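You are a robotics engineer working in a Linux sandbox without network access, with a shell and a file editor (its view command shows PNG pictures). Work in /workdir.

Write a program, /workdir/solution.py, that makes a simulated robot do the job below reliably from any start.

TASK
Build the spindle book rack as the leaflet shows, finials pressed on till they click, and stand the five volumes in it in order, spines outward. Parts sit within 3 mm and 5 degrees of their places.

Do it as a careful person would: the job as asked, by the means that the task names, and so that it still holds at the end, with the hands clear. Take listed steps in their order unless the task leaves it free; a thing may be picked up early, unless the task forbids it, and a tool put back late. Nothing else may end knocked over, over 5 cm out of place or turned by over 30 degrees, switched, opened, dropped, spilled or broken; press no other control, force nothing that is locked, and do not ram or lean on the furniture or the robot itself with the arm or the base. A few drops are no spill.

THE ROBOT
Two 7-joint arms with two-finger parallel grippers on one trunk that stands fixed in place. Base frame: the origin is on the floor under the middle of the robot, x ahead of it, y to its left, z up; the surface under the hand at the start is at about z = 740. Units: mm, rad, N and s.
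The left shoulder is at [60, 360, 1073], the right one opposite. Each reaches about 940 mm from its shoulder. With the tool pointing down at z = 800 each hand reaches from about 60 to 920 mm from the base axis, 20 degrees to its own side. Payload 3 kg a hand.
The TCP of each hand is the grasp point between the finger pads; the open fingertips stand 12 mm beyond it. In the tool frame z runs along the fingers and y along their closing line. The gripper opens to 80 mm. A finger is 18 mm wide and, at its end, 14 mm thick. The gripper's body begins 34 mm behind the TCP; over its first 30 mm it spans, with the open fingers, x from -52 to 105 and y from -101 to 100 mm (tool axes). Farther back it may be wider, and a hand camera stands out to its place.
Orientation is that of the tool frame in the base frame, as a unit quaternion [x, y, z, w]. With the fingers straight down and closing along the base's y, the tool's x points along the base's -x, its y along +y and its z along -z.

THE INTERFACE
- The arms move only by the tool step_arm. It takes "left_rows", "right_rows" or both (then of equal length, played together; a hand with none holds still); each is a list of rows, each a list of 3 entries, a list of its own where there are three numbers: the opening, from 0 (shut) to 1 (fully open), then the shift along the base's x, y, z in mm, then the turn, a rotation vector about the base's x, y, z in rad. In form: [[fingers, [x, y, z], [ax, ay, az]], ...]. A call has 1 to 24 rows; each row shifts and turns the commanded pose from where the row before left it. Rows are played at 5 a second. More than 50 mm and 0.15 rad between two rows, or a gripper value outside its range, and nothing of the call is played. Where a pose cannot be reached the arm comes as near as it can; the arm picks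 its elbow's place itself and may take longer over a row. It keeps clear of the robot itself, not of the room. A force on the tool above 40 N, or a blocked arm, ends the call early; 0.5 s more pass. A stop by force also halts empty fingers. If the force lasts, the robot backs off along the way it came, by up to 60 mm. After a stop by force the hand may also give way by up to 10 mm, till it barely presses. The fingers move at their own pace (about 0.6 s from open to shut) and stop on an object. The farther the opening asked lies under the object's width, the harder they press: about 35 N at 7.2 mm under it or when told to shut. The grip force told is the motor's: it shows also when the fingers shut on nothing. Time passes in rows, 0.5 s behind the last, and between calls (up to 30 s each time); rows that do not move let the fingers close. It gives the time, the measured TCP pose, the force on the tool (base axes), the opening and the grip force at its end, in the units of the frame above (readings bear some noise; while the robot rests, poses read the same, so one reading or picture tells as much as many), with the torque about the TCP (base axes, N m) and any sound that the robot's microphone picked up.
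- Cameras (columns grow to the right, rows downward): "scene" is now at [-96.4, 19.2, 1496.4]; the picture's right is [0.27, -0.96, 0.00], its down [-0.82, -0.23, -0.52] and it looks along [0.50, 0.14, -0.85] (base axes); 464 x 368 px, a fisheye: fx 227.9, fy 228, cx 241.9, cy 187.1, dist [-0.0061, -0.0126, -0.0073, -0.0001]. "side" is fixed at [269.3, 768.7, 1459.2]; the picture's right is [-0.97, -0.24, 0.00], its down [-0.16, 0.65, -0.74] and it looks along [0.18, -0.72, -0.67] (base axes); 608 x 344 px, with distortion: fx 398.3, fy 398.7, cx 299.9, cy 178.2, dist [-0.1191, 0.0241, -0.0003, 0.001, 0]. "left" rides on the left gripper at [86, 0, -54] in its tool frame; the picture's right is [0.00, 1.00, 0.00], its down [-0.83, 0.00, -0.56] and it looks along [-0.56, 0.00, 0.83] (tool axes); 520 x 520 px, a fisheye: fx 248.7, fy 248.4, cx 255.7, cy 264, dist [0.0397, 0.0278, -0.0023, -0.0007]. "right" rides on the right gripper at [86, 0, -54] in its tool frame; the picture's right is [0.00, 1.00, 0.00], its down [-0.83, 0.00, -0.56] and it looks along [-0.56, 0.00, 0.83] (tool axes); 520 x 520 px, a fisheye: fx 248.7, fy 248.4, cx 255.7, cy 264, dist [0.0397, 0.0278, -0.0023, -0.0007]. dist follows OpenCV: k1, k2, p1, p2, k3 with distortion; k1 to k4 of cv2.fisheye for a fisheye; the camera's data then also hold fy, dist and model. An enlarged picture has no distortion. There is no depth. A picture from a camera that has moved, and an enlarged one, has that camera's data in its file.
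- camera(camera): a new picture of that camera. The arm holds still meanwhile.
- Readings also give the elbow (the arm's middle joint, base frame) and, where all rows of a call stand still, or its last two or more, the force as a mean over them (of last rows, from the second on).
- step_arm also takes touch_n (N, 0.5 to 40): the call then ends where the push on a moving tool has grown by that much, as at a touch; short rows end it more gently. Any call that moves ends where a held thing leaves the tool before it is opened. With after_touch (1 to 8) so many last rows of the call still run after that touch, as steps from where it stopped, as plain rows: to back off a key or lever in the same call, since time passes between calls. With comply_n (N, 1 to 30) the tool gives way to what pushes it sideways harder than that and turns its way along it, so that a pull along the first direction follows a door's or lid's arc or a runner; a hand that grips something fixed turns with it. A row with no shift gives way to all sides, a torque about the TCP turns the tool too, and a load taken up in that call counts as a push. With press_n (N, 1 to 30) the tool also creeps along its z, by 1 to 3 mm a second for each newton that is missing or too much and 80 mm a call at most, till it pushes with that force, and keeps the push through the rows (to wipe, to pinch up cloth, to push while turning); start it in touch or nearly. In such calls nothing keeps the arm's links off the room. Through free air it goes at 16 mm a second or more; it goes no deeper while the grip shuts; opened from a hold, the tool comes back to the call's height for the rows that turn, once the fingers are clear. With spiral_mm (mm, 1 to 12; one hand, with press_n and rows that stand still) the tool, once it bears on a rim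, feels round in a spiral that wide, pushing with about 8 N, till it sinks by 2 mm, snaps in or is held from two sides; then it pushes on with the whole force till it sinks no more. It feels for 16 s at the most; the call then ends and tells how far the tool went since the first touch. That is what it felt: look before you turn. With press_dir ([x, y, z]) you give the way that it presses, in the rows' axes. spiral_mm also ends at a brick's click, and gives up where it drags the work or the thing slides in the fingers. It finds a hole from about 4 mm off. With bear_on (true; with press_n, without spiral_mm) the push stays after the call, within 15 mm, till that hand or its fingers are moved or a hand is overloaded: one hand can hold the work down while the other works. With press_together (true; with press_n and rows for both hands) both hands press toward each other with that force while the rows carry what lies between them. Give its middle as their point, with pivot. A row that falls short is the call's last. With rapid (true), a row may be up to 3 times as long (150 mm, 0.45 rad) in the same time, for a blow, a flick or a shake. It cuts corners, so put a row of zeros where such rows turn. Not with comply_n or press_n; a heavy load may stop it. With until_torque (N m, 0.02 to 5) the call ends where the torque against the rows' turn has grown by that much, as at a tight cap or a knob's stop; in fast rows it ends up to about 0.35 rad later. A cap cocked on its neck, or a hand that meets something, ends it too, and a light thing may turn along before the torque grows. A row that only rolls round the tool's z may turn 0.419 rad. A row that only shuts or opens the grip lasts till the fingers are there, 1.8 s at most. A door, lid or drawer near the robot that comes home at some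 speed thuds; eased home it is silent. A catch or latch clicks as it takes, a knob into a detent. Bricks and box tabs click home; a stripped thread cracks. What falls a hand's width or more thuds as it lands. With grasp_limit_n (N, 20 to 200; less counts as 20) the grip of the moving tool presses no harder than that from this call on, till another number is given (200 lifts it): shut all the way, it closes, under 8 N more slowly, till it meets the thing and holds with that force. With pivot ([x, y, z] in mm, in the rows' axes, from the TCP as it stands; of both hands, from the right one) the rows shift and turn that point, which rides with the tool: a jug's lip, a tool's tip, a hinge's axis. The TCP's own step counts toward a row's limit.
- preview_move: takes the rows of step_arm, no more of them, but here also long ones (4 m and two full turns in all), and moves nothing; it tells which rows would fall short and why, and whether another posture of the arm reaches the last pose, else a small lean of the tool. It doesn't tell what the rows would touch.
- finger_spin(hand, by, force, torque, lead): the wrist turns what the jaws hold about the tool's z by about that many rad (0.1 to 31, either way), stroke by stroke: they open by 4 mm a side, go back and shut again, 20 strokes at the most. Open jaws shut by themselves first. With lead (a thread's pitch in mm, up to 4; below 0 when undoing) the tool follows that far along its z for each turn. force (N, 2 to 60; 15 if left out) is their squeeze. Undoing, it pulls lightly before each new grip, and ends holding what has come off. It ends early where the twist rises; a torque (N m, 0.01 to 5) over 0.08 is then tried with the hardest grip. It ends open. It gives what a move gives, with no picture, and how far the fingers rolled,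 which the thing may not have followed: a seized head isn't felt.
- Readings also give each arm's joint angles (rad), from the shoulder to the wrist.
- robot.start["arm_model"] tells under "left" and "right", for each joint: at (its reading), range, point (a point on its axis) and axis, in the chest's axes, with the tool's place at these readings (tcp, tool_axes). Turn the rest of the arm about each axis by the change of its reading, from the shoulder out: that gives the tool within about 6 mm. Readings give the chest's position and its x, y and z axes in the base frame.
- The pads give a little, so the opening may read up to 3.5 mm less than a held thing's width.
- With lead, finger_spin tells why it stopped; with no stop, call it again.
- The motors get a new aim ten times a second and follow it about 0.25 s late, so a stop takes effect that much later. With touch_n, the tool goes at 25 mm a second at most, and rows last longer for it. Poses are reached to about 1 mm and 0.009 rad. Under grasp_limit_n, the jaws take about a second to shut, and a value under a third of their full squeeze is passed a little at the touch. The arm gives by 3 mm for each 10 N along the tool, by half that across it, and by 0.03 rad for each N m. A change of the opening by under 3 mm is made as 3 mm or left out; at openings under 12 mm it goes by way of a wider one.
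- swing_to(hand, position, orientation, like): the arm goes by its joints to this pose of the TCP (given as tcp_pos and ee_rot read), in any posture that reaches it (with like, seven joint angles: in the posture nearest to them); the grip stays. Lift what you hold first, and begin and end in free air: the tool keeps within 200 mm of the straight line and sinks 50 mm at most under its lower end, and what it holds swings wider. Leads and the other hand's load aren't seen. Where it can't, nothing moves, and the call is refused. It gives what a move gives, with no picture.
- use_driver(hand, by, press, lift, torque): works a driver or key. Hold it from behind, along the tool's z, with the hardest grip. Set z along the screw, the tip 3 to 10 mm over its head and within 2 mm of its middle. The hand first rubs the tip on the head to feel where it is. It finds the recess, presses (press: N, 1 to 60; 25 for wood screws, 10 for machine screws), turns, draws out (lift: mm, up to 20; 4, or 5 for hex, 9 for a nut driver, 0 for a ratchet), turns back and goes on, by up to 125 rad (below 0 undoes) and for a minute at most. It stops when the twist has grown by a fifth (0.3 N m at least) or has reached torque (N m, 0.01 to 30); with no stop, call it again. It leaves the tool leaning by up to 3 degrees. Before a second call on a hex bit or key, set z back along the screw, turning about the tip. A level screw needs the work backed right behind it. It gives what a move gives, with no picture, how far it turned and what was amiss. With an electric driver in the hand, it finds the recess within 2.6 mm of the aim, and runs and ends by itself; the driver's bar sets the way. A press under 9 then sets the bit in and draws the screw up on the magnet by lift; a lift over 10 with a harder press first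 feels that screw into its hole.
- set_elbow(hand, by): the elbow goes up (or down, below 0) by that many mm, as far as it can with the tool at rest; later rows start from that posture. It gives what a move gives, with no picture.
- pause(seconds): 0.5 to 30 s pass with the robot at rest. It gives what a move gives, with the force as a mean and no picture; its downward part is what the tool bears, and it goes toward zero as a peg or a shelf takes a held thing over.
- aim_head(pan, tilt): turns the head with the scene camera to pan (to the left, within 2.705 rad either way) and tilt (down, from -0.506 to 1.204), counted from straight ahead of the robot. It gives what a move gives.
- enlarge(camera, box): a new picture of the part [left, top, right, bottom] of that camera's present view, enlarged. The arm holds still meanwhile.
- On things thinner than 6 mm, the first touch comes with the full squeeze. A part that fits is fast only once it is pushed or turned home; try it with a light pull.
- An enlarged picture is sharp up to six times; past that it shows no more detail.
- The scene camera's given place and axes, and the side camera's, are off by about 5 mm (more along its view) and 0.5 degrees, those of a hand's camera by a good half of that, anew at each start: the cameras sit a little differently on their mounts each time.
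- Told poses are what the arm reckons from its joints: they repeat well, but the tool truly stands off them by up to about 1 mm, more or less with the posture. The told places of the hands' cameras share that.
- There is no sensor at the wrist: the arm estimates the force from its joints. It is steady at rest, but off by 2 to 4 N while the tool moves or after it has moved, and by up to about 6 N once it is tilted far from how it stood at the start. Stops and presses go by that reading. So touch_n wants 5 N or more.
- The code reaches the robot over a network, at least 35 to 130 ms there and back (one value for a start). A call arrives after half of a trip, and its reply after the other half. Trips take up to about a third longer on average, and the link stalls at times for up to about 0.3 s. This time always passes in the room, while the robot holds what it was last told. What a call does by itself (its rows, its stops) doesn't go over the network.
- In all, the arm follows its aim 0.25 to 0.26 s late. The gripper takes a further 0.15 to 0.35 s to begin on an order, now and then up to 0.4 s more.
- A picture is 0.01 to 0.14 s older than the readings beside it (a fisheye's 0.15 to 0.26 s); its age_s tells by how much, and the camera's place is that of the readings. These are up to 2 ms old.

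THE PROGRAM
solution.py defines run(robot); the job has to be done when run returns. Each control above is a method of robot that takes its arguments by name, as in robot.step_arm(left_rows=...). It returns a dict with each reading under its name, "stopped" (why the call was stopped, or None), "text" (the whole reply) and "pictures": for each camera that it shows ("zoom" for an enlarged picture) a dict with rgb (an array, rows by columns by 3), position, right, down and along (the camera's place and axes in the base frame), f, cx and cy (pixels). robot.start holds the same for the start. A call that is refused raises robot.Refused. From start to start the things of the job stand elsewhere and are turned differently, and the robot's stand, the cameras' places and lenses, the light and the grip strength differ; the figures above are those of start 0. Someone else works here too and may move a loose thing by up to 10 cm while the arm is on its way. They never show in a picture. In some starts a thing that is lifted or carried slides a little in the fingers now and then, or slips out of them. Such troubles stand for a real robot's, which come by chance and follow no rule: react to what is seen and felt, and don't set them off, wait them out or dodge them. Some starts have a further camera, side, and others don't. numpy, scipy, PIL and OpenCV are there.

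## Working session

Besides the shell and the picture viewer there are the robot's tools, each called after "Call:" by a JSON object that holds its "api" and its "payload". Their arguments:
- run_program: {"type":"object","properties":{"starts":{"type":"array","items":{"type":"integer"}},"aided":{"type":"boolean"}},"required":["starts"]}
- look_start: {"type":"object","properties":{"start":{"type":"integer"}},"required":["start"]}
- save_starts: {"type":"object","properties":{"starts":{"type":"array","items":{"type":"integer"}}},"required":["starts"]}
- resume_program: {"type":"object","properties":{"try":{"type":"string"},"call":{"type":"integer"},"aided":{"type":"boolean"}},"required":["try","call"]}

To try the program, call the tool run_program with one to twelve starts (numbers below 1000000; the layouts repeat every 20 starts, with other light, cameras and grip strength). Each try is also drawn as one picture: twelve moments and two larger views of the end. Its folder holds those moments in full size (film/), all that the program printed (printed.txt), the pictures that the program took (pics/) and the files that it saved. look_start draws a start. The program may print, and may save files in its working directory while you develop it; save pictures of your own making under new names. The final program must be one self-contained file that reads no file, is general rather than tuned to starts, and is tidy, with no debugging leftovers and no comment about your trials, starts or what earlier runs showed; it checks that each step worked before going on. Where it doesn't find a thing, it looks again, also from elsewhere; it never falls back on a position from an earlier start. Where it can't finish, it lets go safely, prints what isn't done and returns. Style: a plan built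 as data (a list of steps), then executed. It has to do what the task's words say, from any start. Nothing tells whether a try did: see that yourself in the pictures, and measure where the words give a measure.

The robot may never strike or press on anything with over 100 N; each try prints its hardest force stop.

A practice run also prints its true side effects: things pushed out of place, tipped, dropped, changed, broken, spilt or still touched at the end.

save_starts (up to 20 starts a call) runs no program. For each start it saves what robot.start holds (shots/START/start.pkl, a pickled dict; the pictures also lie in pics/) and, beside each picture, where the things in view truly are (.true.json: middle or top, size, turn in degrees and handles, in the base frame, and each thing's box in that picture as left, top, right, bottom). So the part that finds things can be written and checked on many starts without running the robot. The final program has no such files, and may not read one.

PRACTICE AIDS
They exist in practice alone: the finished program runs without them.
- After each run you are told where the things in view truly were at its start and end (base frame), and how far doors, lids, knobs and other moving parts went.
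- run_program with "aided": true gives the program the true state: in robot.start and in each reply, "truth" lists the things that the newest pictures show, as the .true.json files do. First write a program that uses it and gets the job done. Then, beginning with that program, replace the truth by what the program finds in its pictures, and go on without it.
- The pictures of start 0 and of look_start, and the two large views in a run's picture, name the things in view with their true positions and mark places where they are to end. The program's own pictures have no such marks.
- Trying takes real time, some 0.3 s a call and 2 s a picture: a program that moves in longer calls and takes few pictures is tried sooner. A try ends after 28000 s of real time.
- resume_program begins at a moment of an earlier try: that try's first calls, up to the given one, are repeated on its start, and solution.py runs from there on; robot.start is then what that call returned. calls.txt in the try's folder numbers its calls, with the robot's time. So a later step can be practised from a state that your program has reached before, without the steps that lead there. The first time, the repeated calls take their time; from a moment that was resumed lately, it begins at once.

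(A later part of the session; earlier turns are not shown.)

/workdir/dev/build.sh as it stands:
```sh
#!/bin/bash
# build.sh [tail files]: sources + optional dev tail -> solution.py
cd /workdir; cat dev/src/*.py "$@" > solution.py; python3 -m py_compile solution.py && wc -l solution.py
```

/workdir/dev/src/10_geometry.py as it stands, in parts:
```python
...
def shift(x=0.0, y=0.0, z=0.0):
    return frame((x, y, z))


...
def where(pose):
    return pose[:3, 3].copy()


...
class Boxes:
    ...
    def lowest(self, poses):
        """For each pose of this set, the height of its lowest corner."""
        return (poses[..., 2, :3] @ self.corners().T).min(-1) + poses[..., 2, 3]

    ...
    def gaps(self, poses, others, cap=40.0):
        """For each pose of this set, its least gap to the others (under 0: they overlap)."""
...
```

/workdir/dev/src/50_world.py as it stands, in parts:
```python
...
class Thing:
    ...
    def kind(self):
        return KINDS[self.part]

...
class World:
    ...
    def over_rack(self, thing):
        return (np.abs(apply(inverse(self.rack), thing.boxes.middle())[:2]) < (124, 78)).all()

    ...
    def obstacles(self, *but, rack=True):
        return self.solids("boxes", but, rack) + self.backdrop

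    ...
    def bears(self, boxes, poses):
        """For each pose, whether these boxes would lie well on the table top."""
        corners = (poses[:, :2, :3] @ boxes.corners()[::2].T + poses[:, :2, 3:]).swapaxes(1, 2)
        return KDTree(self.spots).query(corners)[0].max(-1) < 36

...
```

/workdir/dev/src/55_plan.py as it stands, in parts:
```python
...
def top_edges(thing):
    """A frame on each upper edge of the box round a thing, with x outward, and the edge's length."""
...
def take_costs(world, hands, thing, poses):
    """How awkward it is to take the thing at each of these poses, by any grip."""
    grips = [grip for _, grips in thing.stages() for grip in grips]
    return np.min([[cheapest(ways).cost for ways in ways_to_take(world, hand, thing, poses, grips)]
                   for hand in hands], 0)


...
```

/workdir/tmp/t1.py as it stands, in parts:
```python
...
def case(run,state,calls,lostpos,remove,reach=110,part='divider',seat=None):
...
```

```bash
cd /workdir && cat dev/src/45_hand.py dev/src/40_arm.py; cat dev/r.py dev/t_drop.py dev/t_stress.py dev/sm.sh dev/f.sh
```

```text
class Trouble(Exception):
    """A step did not go as planned."""


class Hand:
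    """One arm with its gripper and camera."""

    def __init__(self, robot, name):
        self.robot, self.name = robot, name
        self.kinematics = Kinematics(robot.start["arm_model"][name], np.array(robot.start["chest position"]))
        self.side = self.kinematics.side
        self.home = pointing((160, 720 * self.side, 1020), 75 * self.side)
        self.other_arm = PARKED_ARM.at(flat(60, -360 * self.side, 0, -60 * self.side))
        self.read(robot.start)
        self.opening = min(self.gap, 80.0)
        self.lens = robot.start["pictures"][name]
        self.mount = inverse(self.pose) @ camera_pose(self.lens)  # the camera's pose in the tool's frame
        self.clicks = 0  # how many it has heard
        self.setbacks = []  # tool poses at which it came to grief, each with how much to shun it
        self.clearance = 2.0  # the least gap to other things that a plan may leave
        self.load = None  # the thing in the jaws
        self.held = None  # its pose in the tool's frame
        self.knocked = False  # whether it has met something since it was taken
        self.width = 0.0  # of what the jaws were last shut on
        self.source = None  # the way back to where it was taken

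    def read(self, reply):
        self.reply = reply
        self.pose = frame(reply[self.name + "_tcp_pos"], Rotation.from_quat(reply[self.name + "_ee_rot"]).as_matrix())
        self.gap = reply[self.name + "_finger_gap"]
        self.angles = np.array(reply[self.name + "_joint angles"])

    def rows(self, poses):
        """The rows that lead through these poses, counted from where the tool truly is."""
        return {self.name + "_rows": [
            [self.opening / 80, (where(b) - where(a)).tolist(), rotvec(b[:3, :3] @ a[:3, :3].T).tolist()]
            for a, b in zip([self.pose, *poses], poses)]}

    def reaches(self, *legs):
        """Whether the robot itself expects to get through these legs of poses."""
        every = sum(map(len, legs)) // (25 - len(legs)) + 1
        some = [pose for leg in legs for pose in leg[::-every][::-1]]
        return "fall short" not in self.robot.preview_move(**self.rows(some))["text"]

    def play(self, poses, **options):
        """Goes through the poses, one a row. Gives the reason for a stop, if there was one."""
        for first in range(0, len(poses), 24):
            some = poses[first:first + 24]
            self.read(self.robot.step_arm(**self.rows(some), **options))
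            self.clicks += any(sound in str(self.reply.get("heard")) for sound in ("snap", "click"))
            if self.dropped():
                raise Trouble(f"the {self.load.part} slipped out of the jaws")
            if self.reply["stopped"]:
                self.knocked = True
                return self.reply["stopped"]
            if "out of reach" in self.reply["text"] and distance(self.pose, some[-1]) + angle(self.pose, some[-1]) > 4:
                self.give_up(poses[-1], f"the {self.name} arm does not reach that far")
        return None

    def give_up(self, pose, reason, cost=np.inf):
        self.setbacks.append((pose, cost))
        raise Trouble(reason)

    def line(self, goal, step=25.0, **options):
        return self.play(self.kinematics.between(self.pose, goal, step) + [goal], **options)

    def feel_to(self, goal, step, force, slack):
        """Goes toward goal until a touch, and gives whether it got within slack of it."""
        return not self.line(goal, step, touch_n=force) or distance(self.pose, goal) < slack

    def rise(self, by, step=15.0):
        return self.line(shift(z=by) @ self.pose, step)

    def set_fingers(self, opening, **options):
        self.opening = float(np.clip(opening, 0, 80))
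        self.play([self.pose], **options)

    def settle(self):
        self.read(self.robot.pause(seconds=0.5))

    def posture(self):
        """The joint angles that the planning counts on for the present pose."""
        return self.kinematics.solve(self.pose)[0][0]

    def strays(self):
        return abs(self.angles - self.posture())[2] > 0.5

    def lift_elbow(self):
        self.read(self.robot.set_elbow(hand=self.name, by=400))

    def swing_back(self):
        """Takes the posture that is counted on; meanwhile the tool leaves its place a little."""
        with contextlib.suppress(self.robot.Refused):
            self.read(self.robot.swing_to(hand=self.name, position=where(self.pose).tolist(),
                                          like=self.posture().tolist(), orientation=self.reply[self.name + "_ee_rot"]))

    def body(self):
        """The room that the hand takes, with its load, in the tool's frame."""
        body = PALM + fingers(max(self.gap, self.opening))
        return body + self.load.kind.shape.boxes.at(self.held) if self.load else body

    def upright_at(self, position):
        """A pose at or near this position that points down as steeply as the arm's reach allows."""
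        poses = np.array([pointing(position + ahead * X, 0, tilt)
                          for ahead in (0, 40, -40, 80, -80, 160, -160) for tilt in (0, -10, -20, -30)])
        return poses[np.argmax(self.kinematics.solve(poses)[1] > 0.15)]

    def look(self, points=None):
        """A new view, enlarged to these points if there are any. It also shows how the load sits."""
        self.settle()  # pictures lag
        if points is None:
            picture = self.robot.camera(camera=self.name)["pictures"][self.name]
        else:
            spots = pixels(self.lens, apply(inverse(self.pose @ self.mount), points))
            size = self.lens["rgb"].shape[1::-1]
            middle, half = (spots.max(0) + spots.min(0)) / 2, np.maximum(np.ptp(spots, axis=0) / 2, 40)
            low = np.clip(middle - half, 0, np.subtract(size, 80))
            box = [*low, *np.clip(middle + half, low + 80, size)]
            picture = self.robot.enlarge(camera=self.name, box=[float(v) for v in box])["pictures"]["zoom"]
        view = View(picture, self.pose, self.mount, (PALM[:1].grown(-1) + fingers(self.gap).grown(0.5)).at(self.pose))
        if self.load:
            self.measure_load(view)
            view.blinds += self.load.kind.shape.boxes.grown(1).at(self.load.pose)
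        return view

    def load_pose(self):
        return self.pose @ self.held

    def dropped(self):
        return self.load and self.gap < self.width / 2

    def measure_load(self, view):
        """Finds how the load sits in the jaws: it may have slid along them and turned about their closing line."""
        if self.load.kind.shape is FINIAL:
            self.measure_finial(view)
        else:
            self.measure_part(view)
        self.load.pose = self.load_pose()

    def measure_finial(self, view):
        ball = self.load_pose() @ BALL
        if view.enlarged and view.covers(apply(ball, [(0, -9, -9), (0, 9, -9)])).all():
            found = refit(FINIAL.at(inverse(BALL)), ball, [view], (3, 0.7, 2, 2.5, 6, 0),
                          [turn(Y, swing) for swing in (0, -15, 15)])
            change = inverse(ball) @ found.pose
            change[0, 3] *= abs(change[0, 3] - 1) > 3  # only its size tells how far it is from the camera, and not well
            if found.support > SEEN:
                self.held = self.held @ BALL @ change @ inverse(BALL)

    def measure_part(self, view):
        """Left to itself a part only slides straight down; it takes a knock to shift it otherwise or to turn it."""
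        down = unit(-self.pose[2, :3] * (1, 0, 1))
        slide = self.pose @ frame(rotation=np.array([np.cross(Y, down), Y, down]).T)
        held = inverse(slide) @ self.load_pose()
        starts = [shift(z=far) for far in (0, 6, 12, 18)] + [turn(Y, swing) for swing in (-6, 6) if self.knocked]
        spread = (1.5, 0.3, 2.5, 0, 2, 0) if self.knocked else (0, 0.3, 2.5, 0, 0, 0)
        found = refit(self.load.kind.shape.at(held), slide, [view], spread, starts)
        if found.support > GLIMPSED and abs(apply(inverse(slide), where(found.pose))[1]) < 1.5:
            self.held = inverse(self.pose) @ found.pose @ held


# ---------------------------------------------------------------- the arms

PALM = Boxes.spanning(
    (-20, 20, -101, 101, -112, -34),
    (-52, 32, -18, 18, -100, -46),
    (30, 84, -6, 6, -102, -68),
    (-45, 45, -97, 97, -160, -112),
) + Boxes([shift(92, 0, -68) @ turn(Y, -34)], [(12.5, 17, 12.5)])

FINGER = (Boxes.spanning((-9, 9, 0, 14.5, -7, 12), (-10.5, 10.5, 12, 27.5, -34, -23))
          + Boxes([shift(0, 16.4, -18.4) @ turn(X, 38)], [(10, 5.5, 10.2)]))

PARKED_ARM = Boxes.spanning((-80, 80, -80, 80, 700, 1000), (-115, 115, -140, 140, 980, 1170),
                            (-115, 480, -104, 104, 1000, 1550))  # with the room that the robot keeps round its shoulder


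def fingers(gap):
    return FINGER.at(shift(y=gap / 2)) + FINGER.at(turn(Z, 180) @ shift(y=gap / 2))


class Kinematics:
    """The joints of one arm, for finding out beforehand which poses it can take."""

    def __init__(self, model, chest):
        self.zero = np.array(model["at"])
        self.low, self.high = np.array(model["range"]).T
        self.points = np.array(model["point"]) + chest
        self.axes = unit(np.array(model["axis"]))
        self.twists = np.zeros((7, 4, 4))
        self.twists[:, :3, :3] = np.cross(np.eye(3), self.axes[:, None])
        self.twists[:, :3, 3] = np.cross(self.points, self.axes)
        self.tool = frame(np.array(model["tcp"]) + chest,
                          Rotation.from_matrix(np.array(model["tool_axes"]).T).as_matrix())
        self.shoulder = self.points[0]
        self.rest = np.array([0.0, 0.3, 0.0, 1.9, 0.0, 0.94, 0.0])
        self.side = float(np.sign(self.shoulder[1]))

    def forward(self, angles):
        """Tool poses, and a point on and the direction of each joint's axis."""
        turns = (angles - self.zero).T[..., None, None]
        twists = self.twists[:, None]
        joints = np.eye(4) + np.sin(turns) * twists + (1 - np.cos(turns)) * (twists @ twists)
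        links = np.stack(list(itertools.accumulate(joints, np.matmul)), 1)
        points = (links[..., :3, :3] @ self.points[..., None])[..., 0] + links[..., :3, 3]
        return links[:, -1] @ self.tool, points, (links[..., :3, :3] @ self.axes[..., None])[..., 0]

    def split(self, poses):
        """Each pose's bearing from the shoulder, its yaw within the wrist's range, and its lean."""
        offset = poses[..., :3, 3] - self.shoulder
        bearing = np.degrees(np.arctan2(offset[..., 1], offset[..., 0]))
        upright = poses[..., :3, :3] @ DOWN[:3, :3].T
        yaw = np.degrees(np.arctan2(upright[..., 1, 0] - upright[..., 0, 1], upright[..., 0, 0] + upright[..., 1, 1]))
        middle = bearing + self.side * np.degrees(self.low[6] + self.high[6]) / 2
        yaw = middle + wrap(yaw - middle)
        return bearing, yaw, rotvec(spin(np.multiply.outer(-np.radians(yaw), Z)) @ upright)

    def solve(self, poses):
        """Joint angles with the elbow up, and how far they stay from their limits (under 0: out of reach)."""
        poses = np.reshape(poses, (-1, 4, 4))
        bearing, yaw, _ = self.split(poses)
        angles = np.tile(self.rest, (len(poses), 1))
        angles[:, 0] = -self.side * np.radians(bearing)
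        angles[:, 6] = self.side * np.radians(yaw - bearing)
        weights = np.array([1, 1, 0.35, 1, 1, 1, 1])
        for step in range(30):
            tool, points, axes = self.forward(angles)
            error = np.concatenate([(poses[:, :3, 3] - tool[:, :3, 3]) / 300,
                                    np.cross(tool[:, :3, :3], poses[:, :3, :3], axis=1).sum(2) / 2], 1)
            jacobian = np.concatenate([np.cross(axes, tool[:, None, :3, 3] - points) / 300, axes], 2).swapaxes(1, 2)
            pull = np.zeros_like(angles)
            if step < 20:
                pull[:, 2], pull[:, 4] = -0.4 * angles[:, 2], -0.08 * angles[:, 4]
            weighted = jacobian * weights
            system = weighted @ jacobian.swapaxes(1, 2) + 0.002 * np.eye(6)
            wanted = np.linalg.solve(system, error[..., None] - jacobian @ pull[..., None])
            change = pull + (weighted.swapaxes(1, 2) @ wanted)[..., 0]
            change *= np.minimum(1, 0.4 / np.maximum(np.abs(change).max(1, keepdims=True), 1e-9))
            angles = np.clip(angles + change, self.low, self.high)
            angles[:, 3] = np.maximum(angles[:, 3], 0.62)
        spare = np.minimum(angles - self.low, self.high - angles)
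        spare[:, 3] = np.minimum(spare[:, 3], angles[:, 3] - 0.62)
        return angles, np.where(length(error) < 0.005, spare.min(1), -1.0)

    def link_gaps(self, angles, obstacles):
        """The least gap between the arm's links, taken as balls, and the obstacles."""
        tool, points, axes = self.forward(angles)
        elbow, wrist, back = points[:, 3], points[:, 5], -tool[:, :3, 2]
        balls = [(tool[:, :3, 3] + 185 * back, 52), (tool[:, :3, 3] + 225 * back, 52), (wrist, 62),
                 (wrist + 60 * axes[:, 5], 55), (wrist - 60 * axes[:, 5], 55)]
        balls += [(wrist + share * (elbow - wrist), 85) for share in (0.25, 0.5, 0.75, 1.0)]
        return np.min([obstacles.distances(centre).min(1, initial=999) - radius for centre, radius in balls], 0)

    def between(self, start, goal, step=25.0):
        """Poses from start (left out) to goal. The wrist goes straight but for a bend round the shoulder."""
        wrist = shift(z=-207)
        _, yaws, leans = self.split(np.array([start, goal]))
        points = np.linspace(where(start @ wrist), where(goal @ wrist), 100) - self.shoulder
        radii = length(points[:, :2])
        points[:, :2] *= np.maximum(1, min(370, radii[0], radii[-1]) / radii)[:, None]
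        walked = np.cumsum(length(np.diff(points, axis=0, prepend=points[:1])) + 1e-6)
        yawing, leaning = np.radians(yaws[1] - yaws[0]), length(leans[1] - leans[0])
        count = int(max(walked[-1] + 230 * leaning, 280 * np.hypot(yawing, leaning)) / step) + 1
        return [flat(*[np.interp(share * walked[-1], walked, values) for values in (points + self.shoulder).T],
                     yaws[0] + share * (yaws[1] - yaws[0]))
                @ frame(rotation=spin(leans[0] + share * (leans[1] - leans[0]))) @ DOWN @ inverse(wrist)
                for share in np.arange(1, count + 1) / count]


from sv import *
import os
def rd(tag):
    g=sorted(glob.glob(f'/workdir/runs/{tag}*'));return g[-1]
def rec(tag):
    d=pickle.load(open(rd(tag)+'/rec.pkl','rb'));d['V']={}
    class L(dict):
        def __missing__(s,c):
            x=min(d['views'],key=lambda x:abs(x['call']-c))
            x['pic']['rgb']=cv2.imdecode(np.frombuffer(x['png'],np.uint8),1)
            v=View(x['pic'],x['tool'],np.eye(4),Boxes(x['bp'],x['bh']));v.pose=x['pose'];v.eye=where(v.pose);v.tool=x['tool'];v.gap=x['gap'];v.call=c;v.hand=x['hand'];s[c]=v;return v
    d['V']=L();return d
def overlay(d,c,gain=1.4,dots=True):
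    im=np.clip(d['V'][c].lens['rgb'][:,:,::-1]*float(gain),0,255).astype(np.uint8).copy();k=0
    for call,who,s,pts,known in d['fits']:
        if call==c:
            col=[(0,255,0),(255,0,255),(0,255,255)][k%3];k+=1
            if dots:
                for p,kn in zip(pts,known): cv2.circle(im,tuple((p*8).round().astype(int).tolist()),8,col if kn else(255,255,0),-1,cv2.LINE_AA,3)
            cv2.putText(im,f'{who} {s:.2f}',(4,16+16*k),0,.5,col)
    cv2.putText(im,f'#{c}',(4,16),0,.55,(255,255,255),2);return im
def mkworld(d,name):
    s=[s for n,s in d['states'] if n==name][-1] if isinstance(name,str) else d['states'][name][1]
    class R:start=d['start']
    W=World();hands=[Hand(R,'right'),Hand(R,'left')]
    W.rack=s['rack'];W.leaflet=s['leaflet'];W.spots=s['spots'];W.backdrop=Boxes(*s['backdrop']);W.__dict__.update(s['extra'])
    W.holders=Shape(Boxes(*s['holders'][0]),s['hedges'],cores=Boxes(*s['holders'][1]))
    W.things=[Thing(p,P,None if k is None else SEATS[k]) for p,P,k in s['things']]
    for h,x in zip(hands,s['hands']): h.mount=x.get('mount',h.mount)
    return W,hands
def wmap(W,size=500): return topmap(dict(spots=W.spots,holders=(W.holders.boxes.poses,W.holders.boxes.halves),backdrop=(W.backdrop.poses,W.backdrop.halves),rack=W.rack,things=[(t.part,t.pose) for t in W.things]),size=size)
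if __name__=='__main__':
    ims=[]
    for a in sys.argv[1:]:
        if '_' in a: d=rec(a)
        elif a.startswith('map'): ims.append(cv2.resize(wmap(mkworld(d,int(a[3:] or -1))[0],720),(520,360),interpolation=cv2.INTER_AREA))
        elif a.endswith('n'): ims.append(overlay(d,int(a[:-1]),dots=False))
        else: ims.append(overlay(d,int(a)))
    mont(ims,'/workdir/tmp/o.png',min(len(ims),3))
# dev: lets parts go on their way, to see how they land
DROP={}
def dropper(job):
    _play=Hand.play
    def play(h,poses,**o):
        if h.load and DROP.get('at') is not None and len(poses)>8 and not o and sys._getframe(1).f_code.co_name=='move':
            k=max(3,int(DROP.pop('at')*len(poses)));k0=max(0,k-20)
            if k0:_play(h,poses[:k0])
            rows=h.rows(poses[k0:k+2]);R=rows[h.name+'_rows']
            for r in R[max(0,k-k0-2):]:r[0]=min(1,(h.width+5)/80)
            P=h.load.kind.shape.boxes.at(poses[k-1]@h.held).middle();h.read(h.robot.step_arm(**rows));h.opening=0;h.play([h.pose]);h.robot.pause(seconds=1.5)
            T=h.robot.camera(camera='scene').get('truth') or [];ts=[t for t in T if t['name']==h.load.part]
            t=min(ts,key=lambda t:length(np.subtract(t['centre'],P)[:2])) if ts else None
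            log('DROPPED',h.load.part,'row',k,'of',len(poses),'over',P.round(),'' if t is None else f"NEAR {t['centre']} t{t['tilt']} {t['foot_top_z']}");return 'dropped'
        return _play(h,poses,**o)
    Hand.play=play
ODDS={'divider':.25,'spindle':.2,'long rail':.5,'short rail':.35,'finial':.08,'volume':.15}
def run(robot):
    job=begin(robot);dropper(job);rng=np.random.default_rng(int(abs(robot.start['pictures']['scene']['rgb'][::40,::40].sum())))
    steps=[('survey',Job.survey),('room',Job.make_room)]+[(s.name,Job.build_up_to,s) for s in SEATS]+[('withdraw',Job.withdraw)]
    try:
        for name,*f in steps:
            if name==globals().get('UNTIL'):break
            if globals().get('FROM') and name!=FROM and not STATES: continue
            DROP.clear()
            if len(f)>1 and rng.random()<ODDS.get(f[1].part,ODDS['volume']):DROP['at']=rng.random()
            mark(job,name);job.attempt(*f)
    except Exception: log(traceback.format_exc());print(name,traceback.format_exc().split('\n')[-2][-70:])
    finish(job);verdict(job)
#!/bin/bash
# sm.sh RUN : troubles and stops with the step they came in
for d in /workdir/runs/$1*; do echo "== $(basename $d) $(tail -1 $d/printed.txt | cut -c1-80)"; awk '/^#[0-9]+ [a-z_]+/{step=$0} /!!/{m=$0; sub(/^ */,"",m); if(m!=last||step!=ls)print substr(step,1,40) " | " substr(m,1,120); last=m; ls=step}' $d/log.txt | head -${2:-12}; done
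f () 
{ 
    awk -v a="$2" -v b="$3" '{if(match($0,/[#@][0-9]+/)){n=substr($0,RSTART+1,RLENGTH-1)+0}} n>=a&&n<=b' runs/$1/log.txt | grep -vE 'lift_elbow|swing_back|watch_rack|-> True  $' | sed 's/; the commanded.*//; s/stopped in row/row/; s/, /,/g' | cut -c1-${4:-130}
}
```

```bash
cd /workdir && dev/build.sh && time dev/py dev/t1.py
```

```text
2378 solution.py
 known divider (547.7,-152.9,746.0|86.0) 0.35 0.78 t15
 found (539.3,-68.0,745.2|-93.0) s0.75 t75
 found (533.5,-140.8,761.6|71.9) s0.56 t87
 found (607.7,-14.5,766.8|179.3) s0.47 t69
 found (518.9,-8.2,766.3|-89.4) s0.34 t36
2 (544.4,-200.7,746.0|86.0) direct inf take [inf] lodged True push -
2 (549.3,-152.9,745.6|85.8) direct inf take [inf] lodged True push -
2 (539.3,-68.0,745.2|-93.0) direct inf take [inf] lodged False push inf
0.5 (544.4,-200.7,746.0|86.0) direct inf take [inf] lodged True push -
0.5 (549.3,-152.9,745.6|85.8) direct inf take [inf] lodged True push -
0.5 (539.3,-68.0,745.2|-93.0) direct inf take [inf] lodged False push inf
-1 (544.4,-200.7,746.0|86.0) direct inf take [inf] lodged True push -
-1 (549.3,-152.9,745.6|85.8) direct inf take [inf] lodged True push -
-1 (539.3,-68.0,745.2|-93.0) direct inf take [inf] lodged False push inf
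 known divider (521.1,-204.8,746.0|90.6) 0.38 0.72 t18
 known divider (520.1,-108.8,746.0|90.6) 0.79 0.79 t1
 known spindle (634.3,-193.2,748.0|90.5) 0.74 0.74 t1
 known spindle (633.9,-143.2,748.0|90.5) 0.75 0.75 t1
 found (522.6,-152.8,750.2|-89.5) s0.80 t46
 found (569.8,12.7,771.2|-91.0) s0.51 t71
 found (523.3,-172.1,761.8|-88.0) s0.51 t34
 found (527.3,-185.3,745.6|92.5) s0.46 t18
2 (521.7,-201.7,747.0|90.0) direct inf take [inf] lodged True push -
2 (520.1,-108.8,746.0|90.6) direct 4.6 take [1.4] lodged True push -
2 (522.6,-152.8,750.2|-89.5) direct inf take [inf] lodged True push -
0.5 (521.7,-201.7,747.0|90.0) direct inf take [inf] lodged True push -
0.5 (520.1,-108.8,746.0|90.6) direct 4.6 take [1.4] lodged True push -
0.5 (522.6,-152.8,750.2|-89.5) direct inf take [inf] lodged True push -
-1 (521.7,-201.7,747.0|90.0) direct 15.1 take [12.7] lodged True push -
-1 (520.1,-108.8,746.0|90.6) direct 4.6 take [1.4] lodged True push -
-1 (522.6,-152.8,750.2|-89.5) direct inf take [inf] lodged True push -
real	0m12.086s
user	0m11.888s
sys	0m0.184s
```

```bash
cd /workdir && dev/py dev/r.py 062_start346 261n 265n 269n 273n 062_start343 283n 287n; sed -n 1,200p dev/src/10_geometry.py | sed -n '95,163p'
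```

```text
    def __init__(self, poses=(), halves=()):
        self.poses = np.reshape(poses, (-1, 4, 4))
        self.halves = np.reshape(halves, (-1, 3))

    @classmethod
    def spanning(cls, *spans):
        """Each span is (x0, x1, y0, y1, z0, z1)."""
        spans = np.reshape(np.array(spans, float), (-1, 3, 2))
        return cls([frame(s.mean(1)) for s in spans], np.abs(np.diff(spans))[..., 0] / 2)

    def at(self, pose):
        return Boxes(pose @ self.poses, self.halves)

    def grown(self, by):
        return Boxes(self.poses, self.halves + by)

    def __add__(self, other):
        return Boxes(np.concatenate([self.poses, other.poses]), np.concatenate([self.halves, other.halves]))

    def __getitem__(self, some):
        return Boxes(self.poses[some], self.halves[some])

    def corners(self):
        signs = np.array(list(itertools.product((-1, 1), repeat=3)))
        return ((signs * self.halves[:, None]) @ self.poses[:, :3, :3].swapaxes(1, 2)
                + self.poses[:, None, :3, 3]).reshape(-1, 3)

    def middle(self):
        return (self.corners().min(0) + self.corners().max(0)) / 2

    def lowest(self, poses):
        """For each pose of this set, the height of its lowest corner."""
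        return (poses[..., 2, :3] @ self.corners().T).min(-1) + poses[..., 2, 3]

    def local(self, points):
        return np.einsum("...bi,bij->...bj", points[..., None, :] - self.poses[:, :3, 3], self.poses[:, :3, :3])

    def distances(self, points):
        """From each point to each box."""
        return length(np.maximum(np.abs(self.local(points)) - self.halves, 0))

    def hide(self, points, eye):
        """Which of the points lie behind a box, seen from eye."""
        start = self.local(eye)
        ray = self.local(points) - start
        ray[np.abs(ray) < 1e-9] = 1e-9
        a, b = (-self.halves - start) / ray, (self.halves - start) / ray
        enter, leave = np.minimum(a, b).max(-1), np.maximum(a, b).min(-1)
        return ((enter < leave) & (enter < 1) & (leave > 0)).any(-1)

    def gaps(self, poses, others, cap=40.0):
        """For each pose of this set, its least gap to the others (under 0: they overlap)."""
        poses = np.reshape(poses, (-1, 4, 4))
        least = np.full(len(poses), cap)
        mine = poses[:, None] @ self.poses
        rough = others.distances(mine[..., :3, 3]) - length(self.halves)[:, None]
        k, i, j = np.nonzero(rough < cap)
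        a, b = mine[k, i, :3, :3].swapaxes(1, 2), others.poses[j, :3, :3].swapaxes(1, 2)
        crossed = np.cross(a[:, :, None], b[:, None]).reshape(-1, 9, 3)
        axes = np.concatenate([a, b, unit(crossed) * (length(crossed) > 1e-3)[..., None]], 1)
        apart = np.abs(np.einsum("nai,ni->na", axes, mine[k, i, :3, 3] - others.poses[j, :3, 3]))
        for box_axes, halves in ((a, self.halves[i]), (b, others.halves[j])):
            apart -= np.einsum("nab,nb->na", np.abs(axes @ box_axes.swapaxes(1, 2)), halves)
        apart[length(axes) < 0.5] = -np.inf
        np.minimum.at(least, k, apart.max(1, initial=-np.inf))
        return least
```

View /workdir/tmp/o.png

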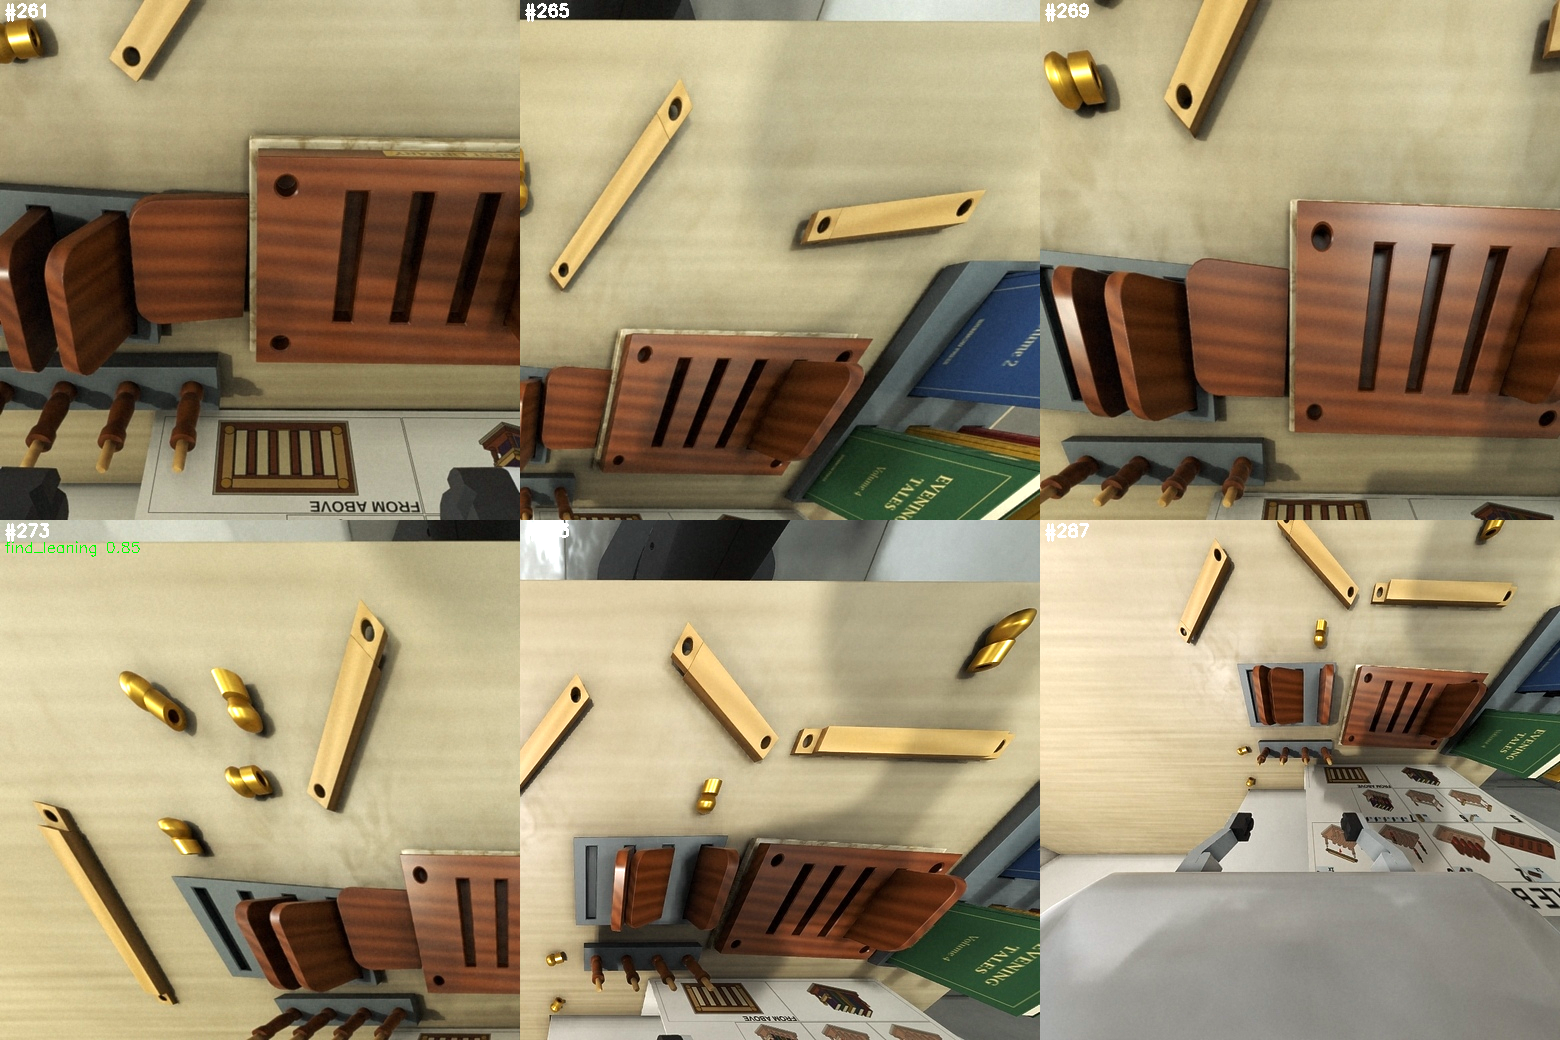

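```bash
cd /workdir && cat > tmp/c1.py <<'E'
from t1 import *
import pickle
W,H=case('062_start346','divider 2',(261,265,269,273),(533.7,-54.7),[(541,-248)])
pickle.dump([(t.part,t.pose) for t in W.things],open('/workdir/tmp/w346.pkl','wb'))
t=W.things[-1]
boxes,obs=t.kind.shape.boxes,W.obstacles(t)
print('gap',boxes.gaps(t.pose,obs),'low',boxes.lowest(t.pose),W.over_rack(t))
tight=min(4,boxes.gaps(t.pose,obs)[0]-2)
for edge,span in top_edges(t):
    goals=np.array([shift(*-far*edge[:3,0])@t.pose for far in range(10,230,10)])
    print(edge[:3,0].round(2),where(edge).round(),span,boxes.gaps(goals,obs).round(0))
    print('   ',take_costs(W,H,t,goals).round(0),W.bears(boxes,goals)*1)
for o in W.things: print(o.part,ps(o.pose))
print(ps(W.rack))
E
dev/py tmp/c1.py
```

```text
 known divider (547.7,-152.9,746.0|86.0) 0.35 0.78 t15
 found (539.3,-68.0,745.2|-93.0) s0.75 t75
 found (533.5,-140.8,761.6|71.9) s0.56 t87
 found (607.7,-14.5,766.8|179.3) s0.47 t69
 found (518.9,-8.2,766.3|-89.4) s0.34 t36
gap [1.04] low 739.2396544388068 False
[ 1.   -0.06  0.  ] [ 582. -107.  771.] 76.4493449684841 [  1.   0.  -0.  -1.  -1.  -1.  -1.  -1.  -3.  -5.  -7.  -9. -11. -13. -14. -14. -14. -14. -14. -14. -14. -14.]
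    [inf inf inf inf inf inf inf inf inf inf inf inf inf inf inf inf inf inf inf inf inf inf] [1 1 1 1 1 1 1 1 1 1 1 1 1 1 1 1 1 0 0 0 0 0]
[0.06 1.   0.  ] [539. -66. 771.] 90.10338567178104 [ -3. -13. -23. -21. -18. -15. -19. -21. -18. -16. -14. -14. -14. -14. -14. -14. -14. -14. -14. -14. -14. -14.]
    [inf inf inf inf inf inf inf inf inf inf inf inf inf inf inf inf inf inf inf inf inf inf] [1 1 1 1 1 1 1 1 1 1 1 1 1 1 1 1 1 1 1 1 1 1]
[-1.    0.06  0.  ] [ 492. -102.  771.] 76.4493449684841 [  1.   2.   2.  -1. -11. -13. -14. -14. -14. -14. -14. -22. -31. -37. -39. -40. -42. -44. -46. -47. -48. -48.]
    [inf inf inf inf inf inf inf inf inf inf inf inf inf inf inf inf inf inf inf inf inf inf] [1 1 1 1 1 1 1 1 1 1 1 1 1 1 1 1 1 1 1 1 1 1]
[-0.06 -1.    0.  ] [ 534. -143.  771.] 90.10338567178104 [ -9. -15. -15. -15. -15. -15. -15. -16. -17. -17. -17. -17. -17. -17. -17. -17. -17. -17. -17. -17. -17. -17.]
    [inf inf inf inf inf inf inf inf inf inf inf inf inf inf inf inf inf inf inf inf inf inf] [1 1 1 1 1 1 1 1 1 1 1 1 1 1 1 1 1 1 1 1 1 1]
divider (530.2,119.7,757.5|-91.1)
divider (544.4,-200.7,746.0|86.0)
divider (549.3,-152.9,745.6|85.8)
spindle (643.7,-261.5,748.0|89.9)
spindle (643.8,-211.5,748.0|89.9)
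spindle (643.9,-161.5,748.0|89.9)
spindle (643.9,-111.5,748.0|89.9)
red volume (605.6,394.7,746.0|-90.2)
yellow volume (605.4,328.7,746.0|-90.2)
green volume (605.2,262.7,746.0|-90.2)
purple volume (469.5,362.2,746.0|-90.2)
blue volume (469.3,296.2,746.0|-90.2)
long rail (529.7,-429.5,740.7|-14.8)
short rail (383.8,152.5,739.9|-85.0)
short rail (373.7,-88.9,739.3|138.7)
finial (369.9,-229.6,749.0|-126.8)
finial (461.5,-283.1,749.0|-173.8)
finial (349.3,-172.4,749.0|5.6)
finial (408.0,-177.7,749.0|-91.2)
divider (539.3,-68.0,745.2|-93.0)
(537.0,60.7,739.5|-91.1)
```

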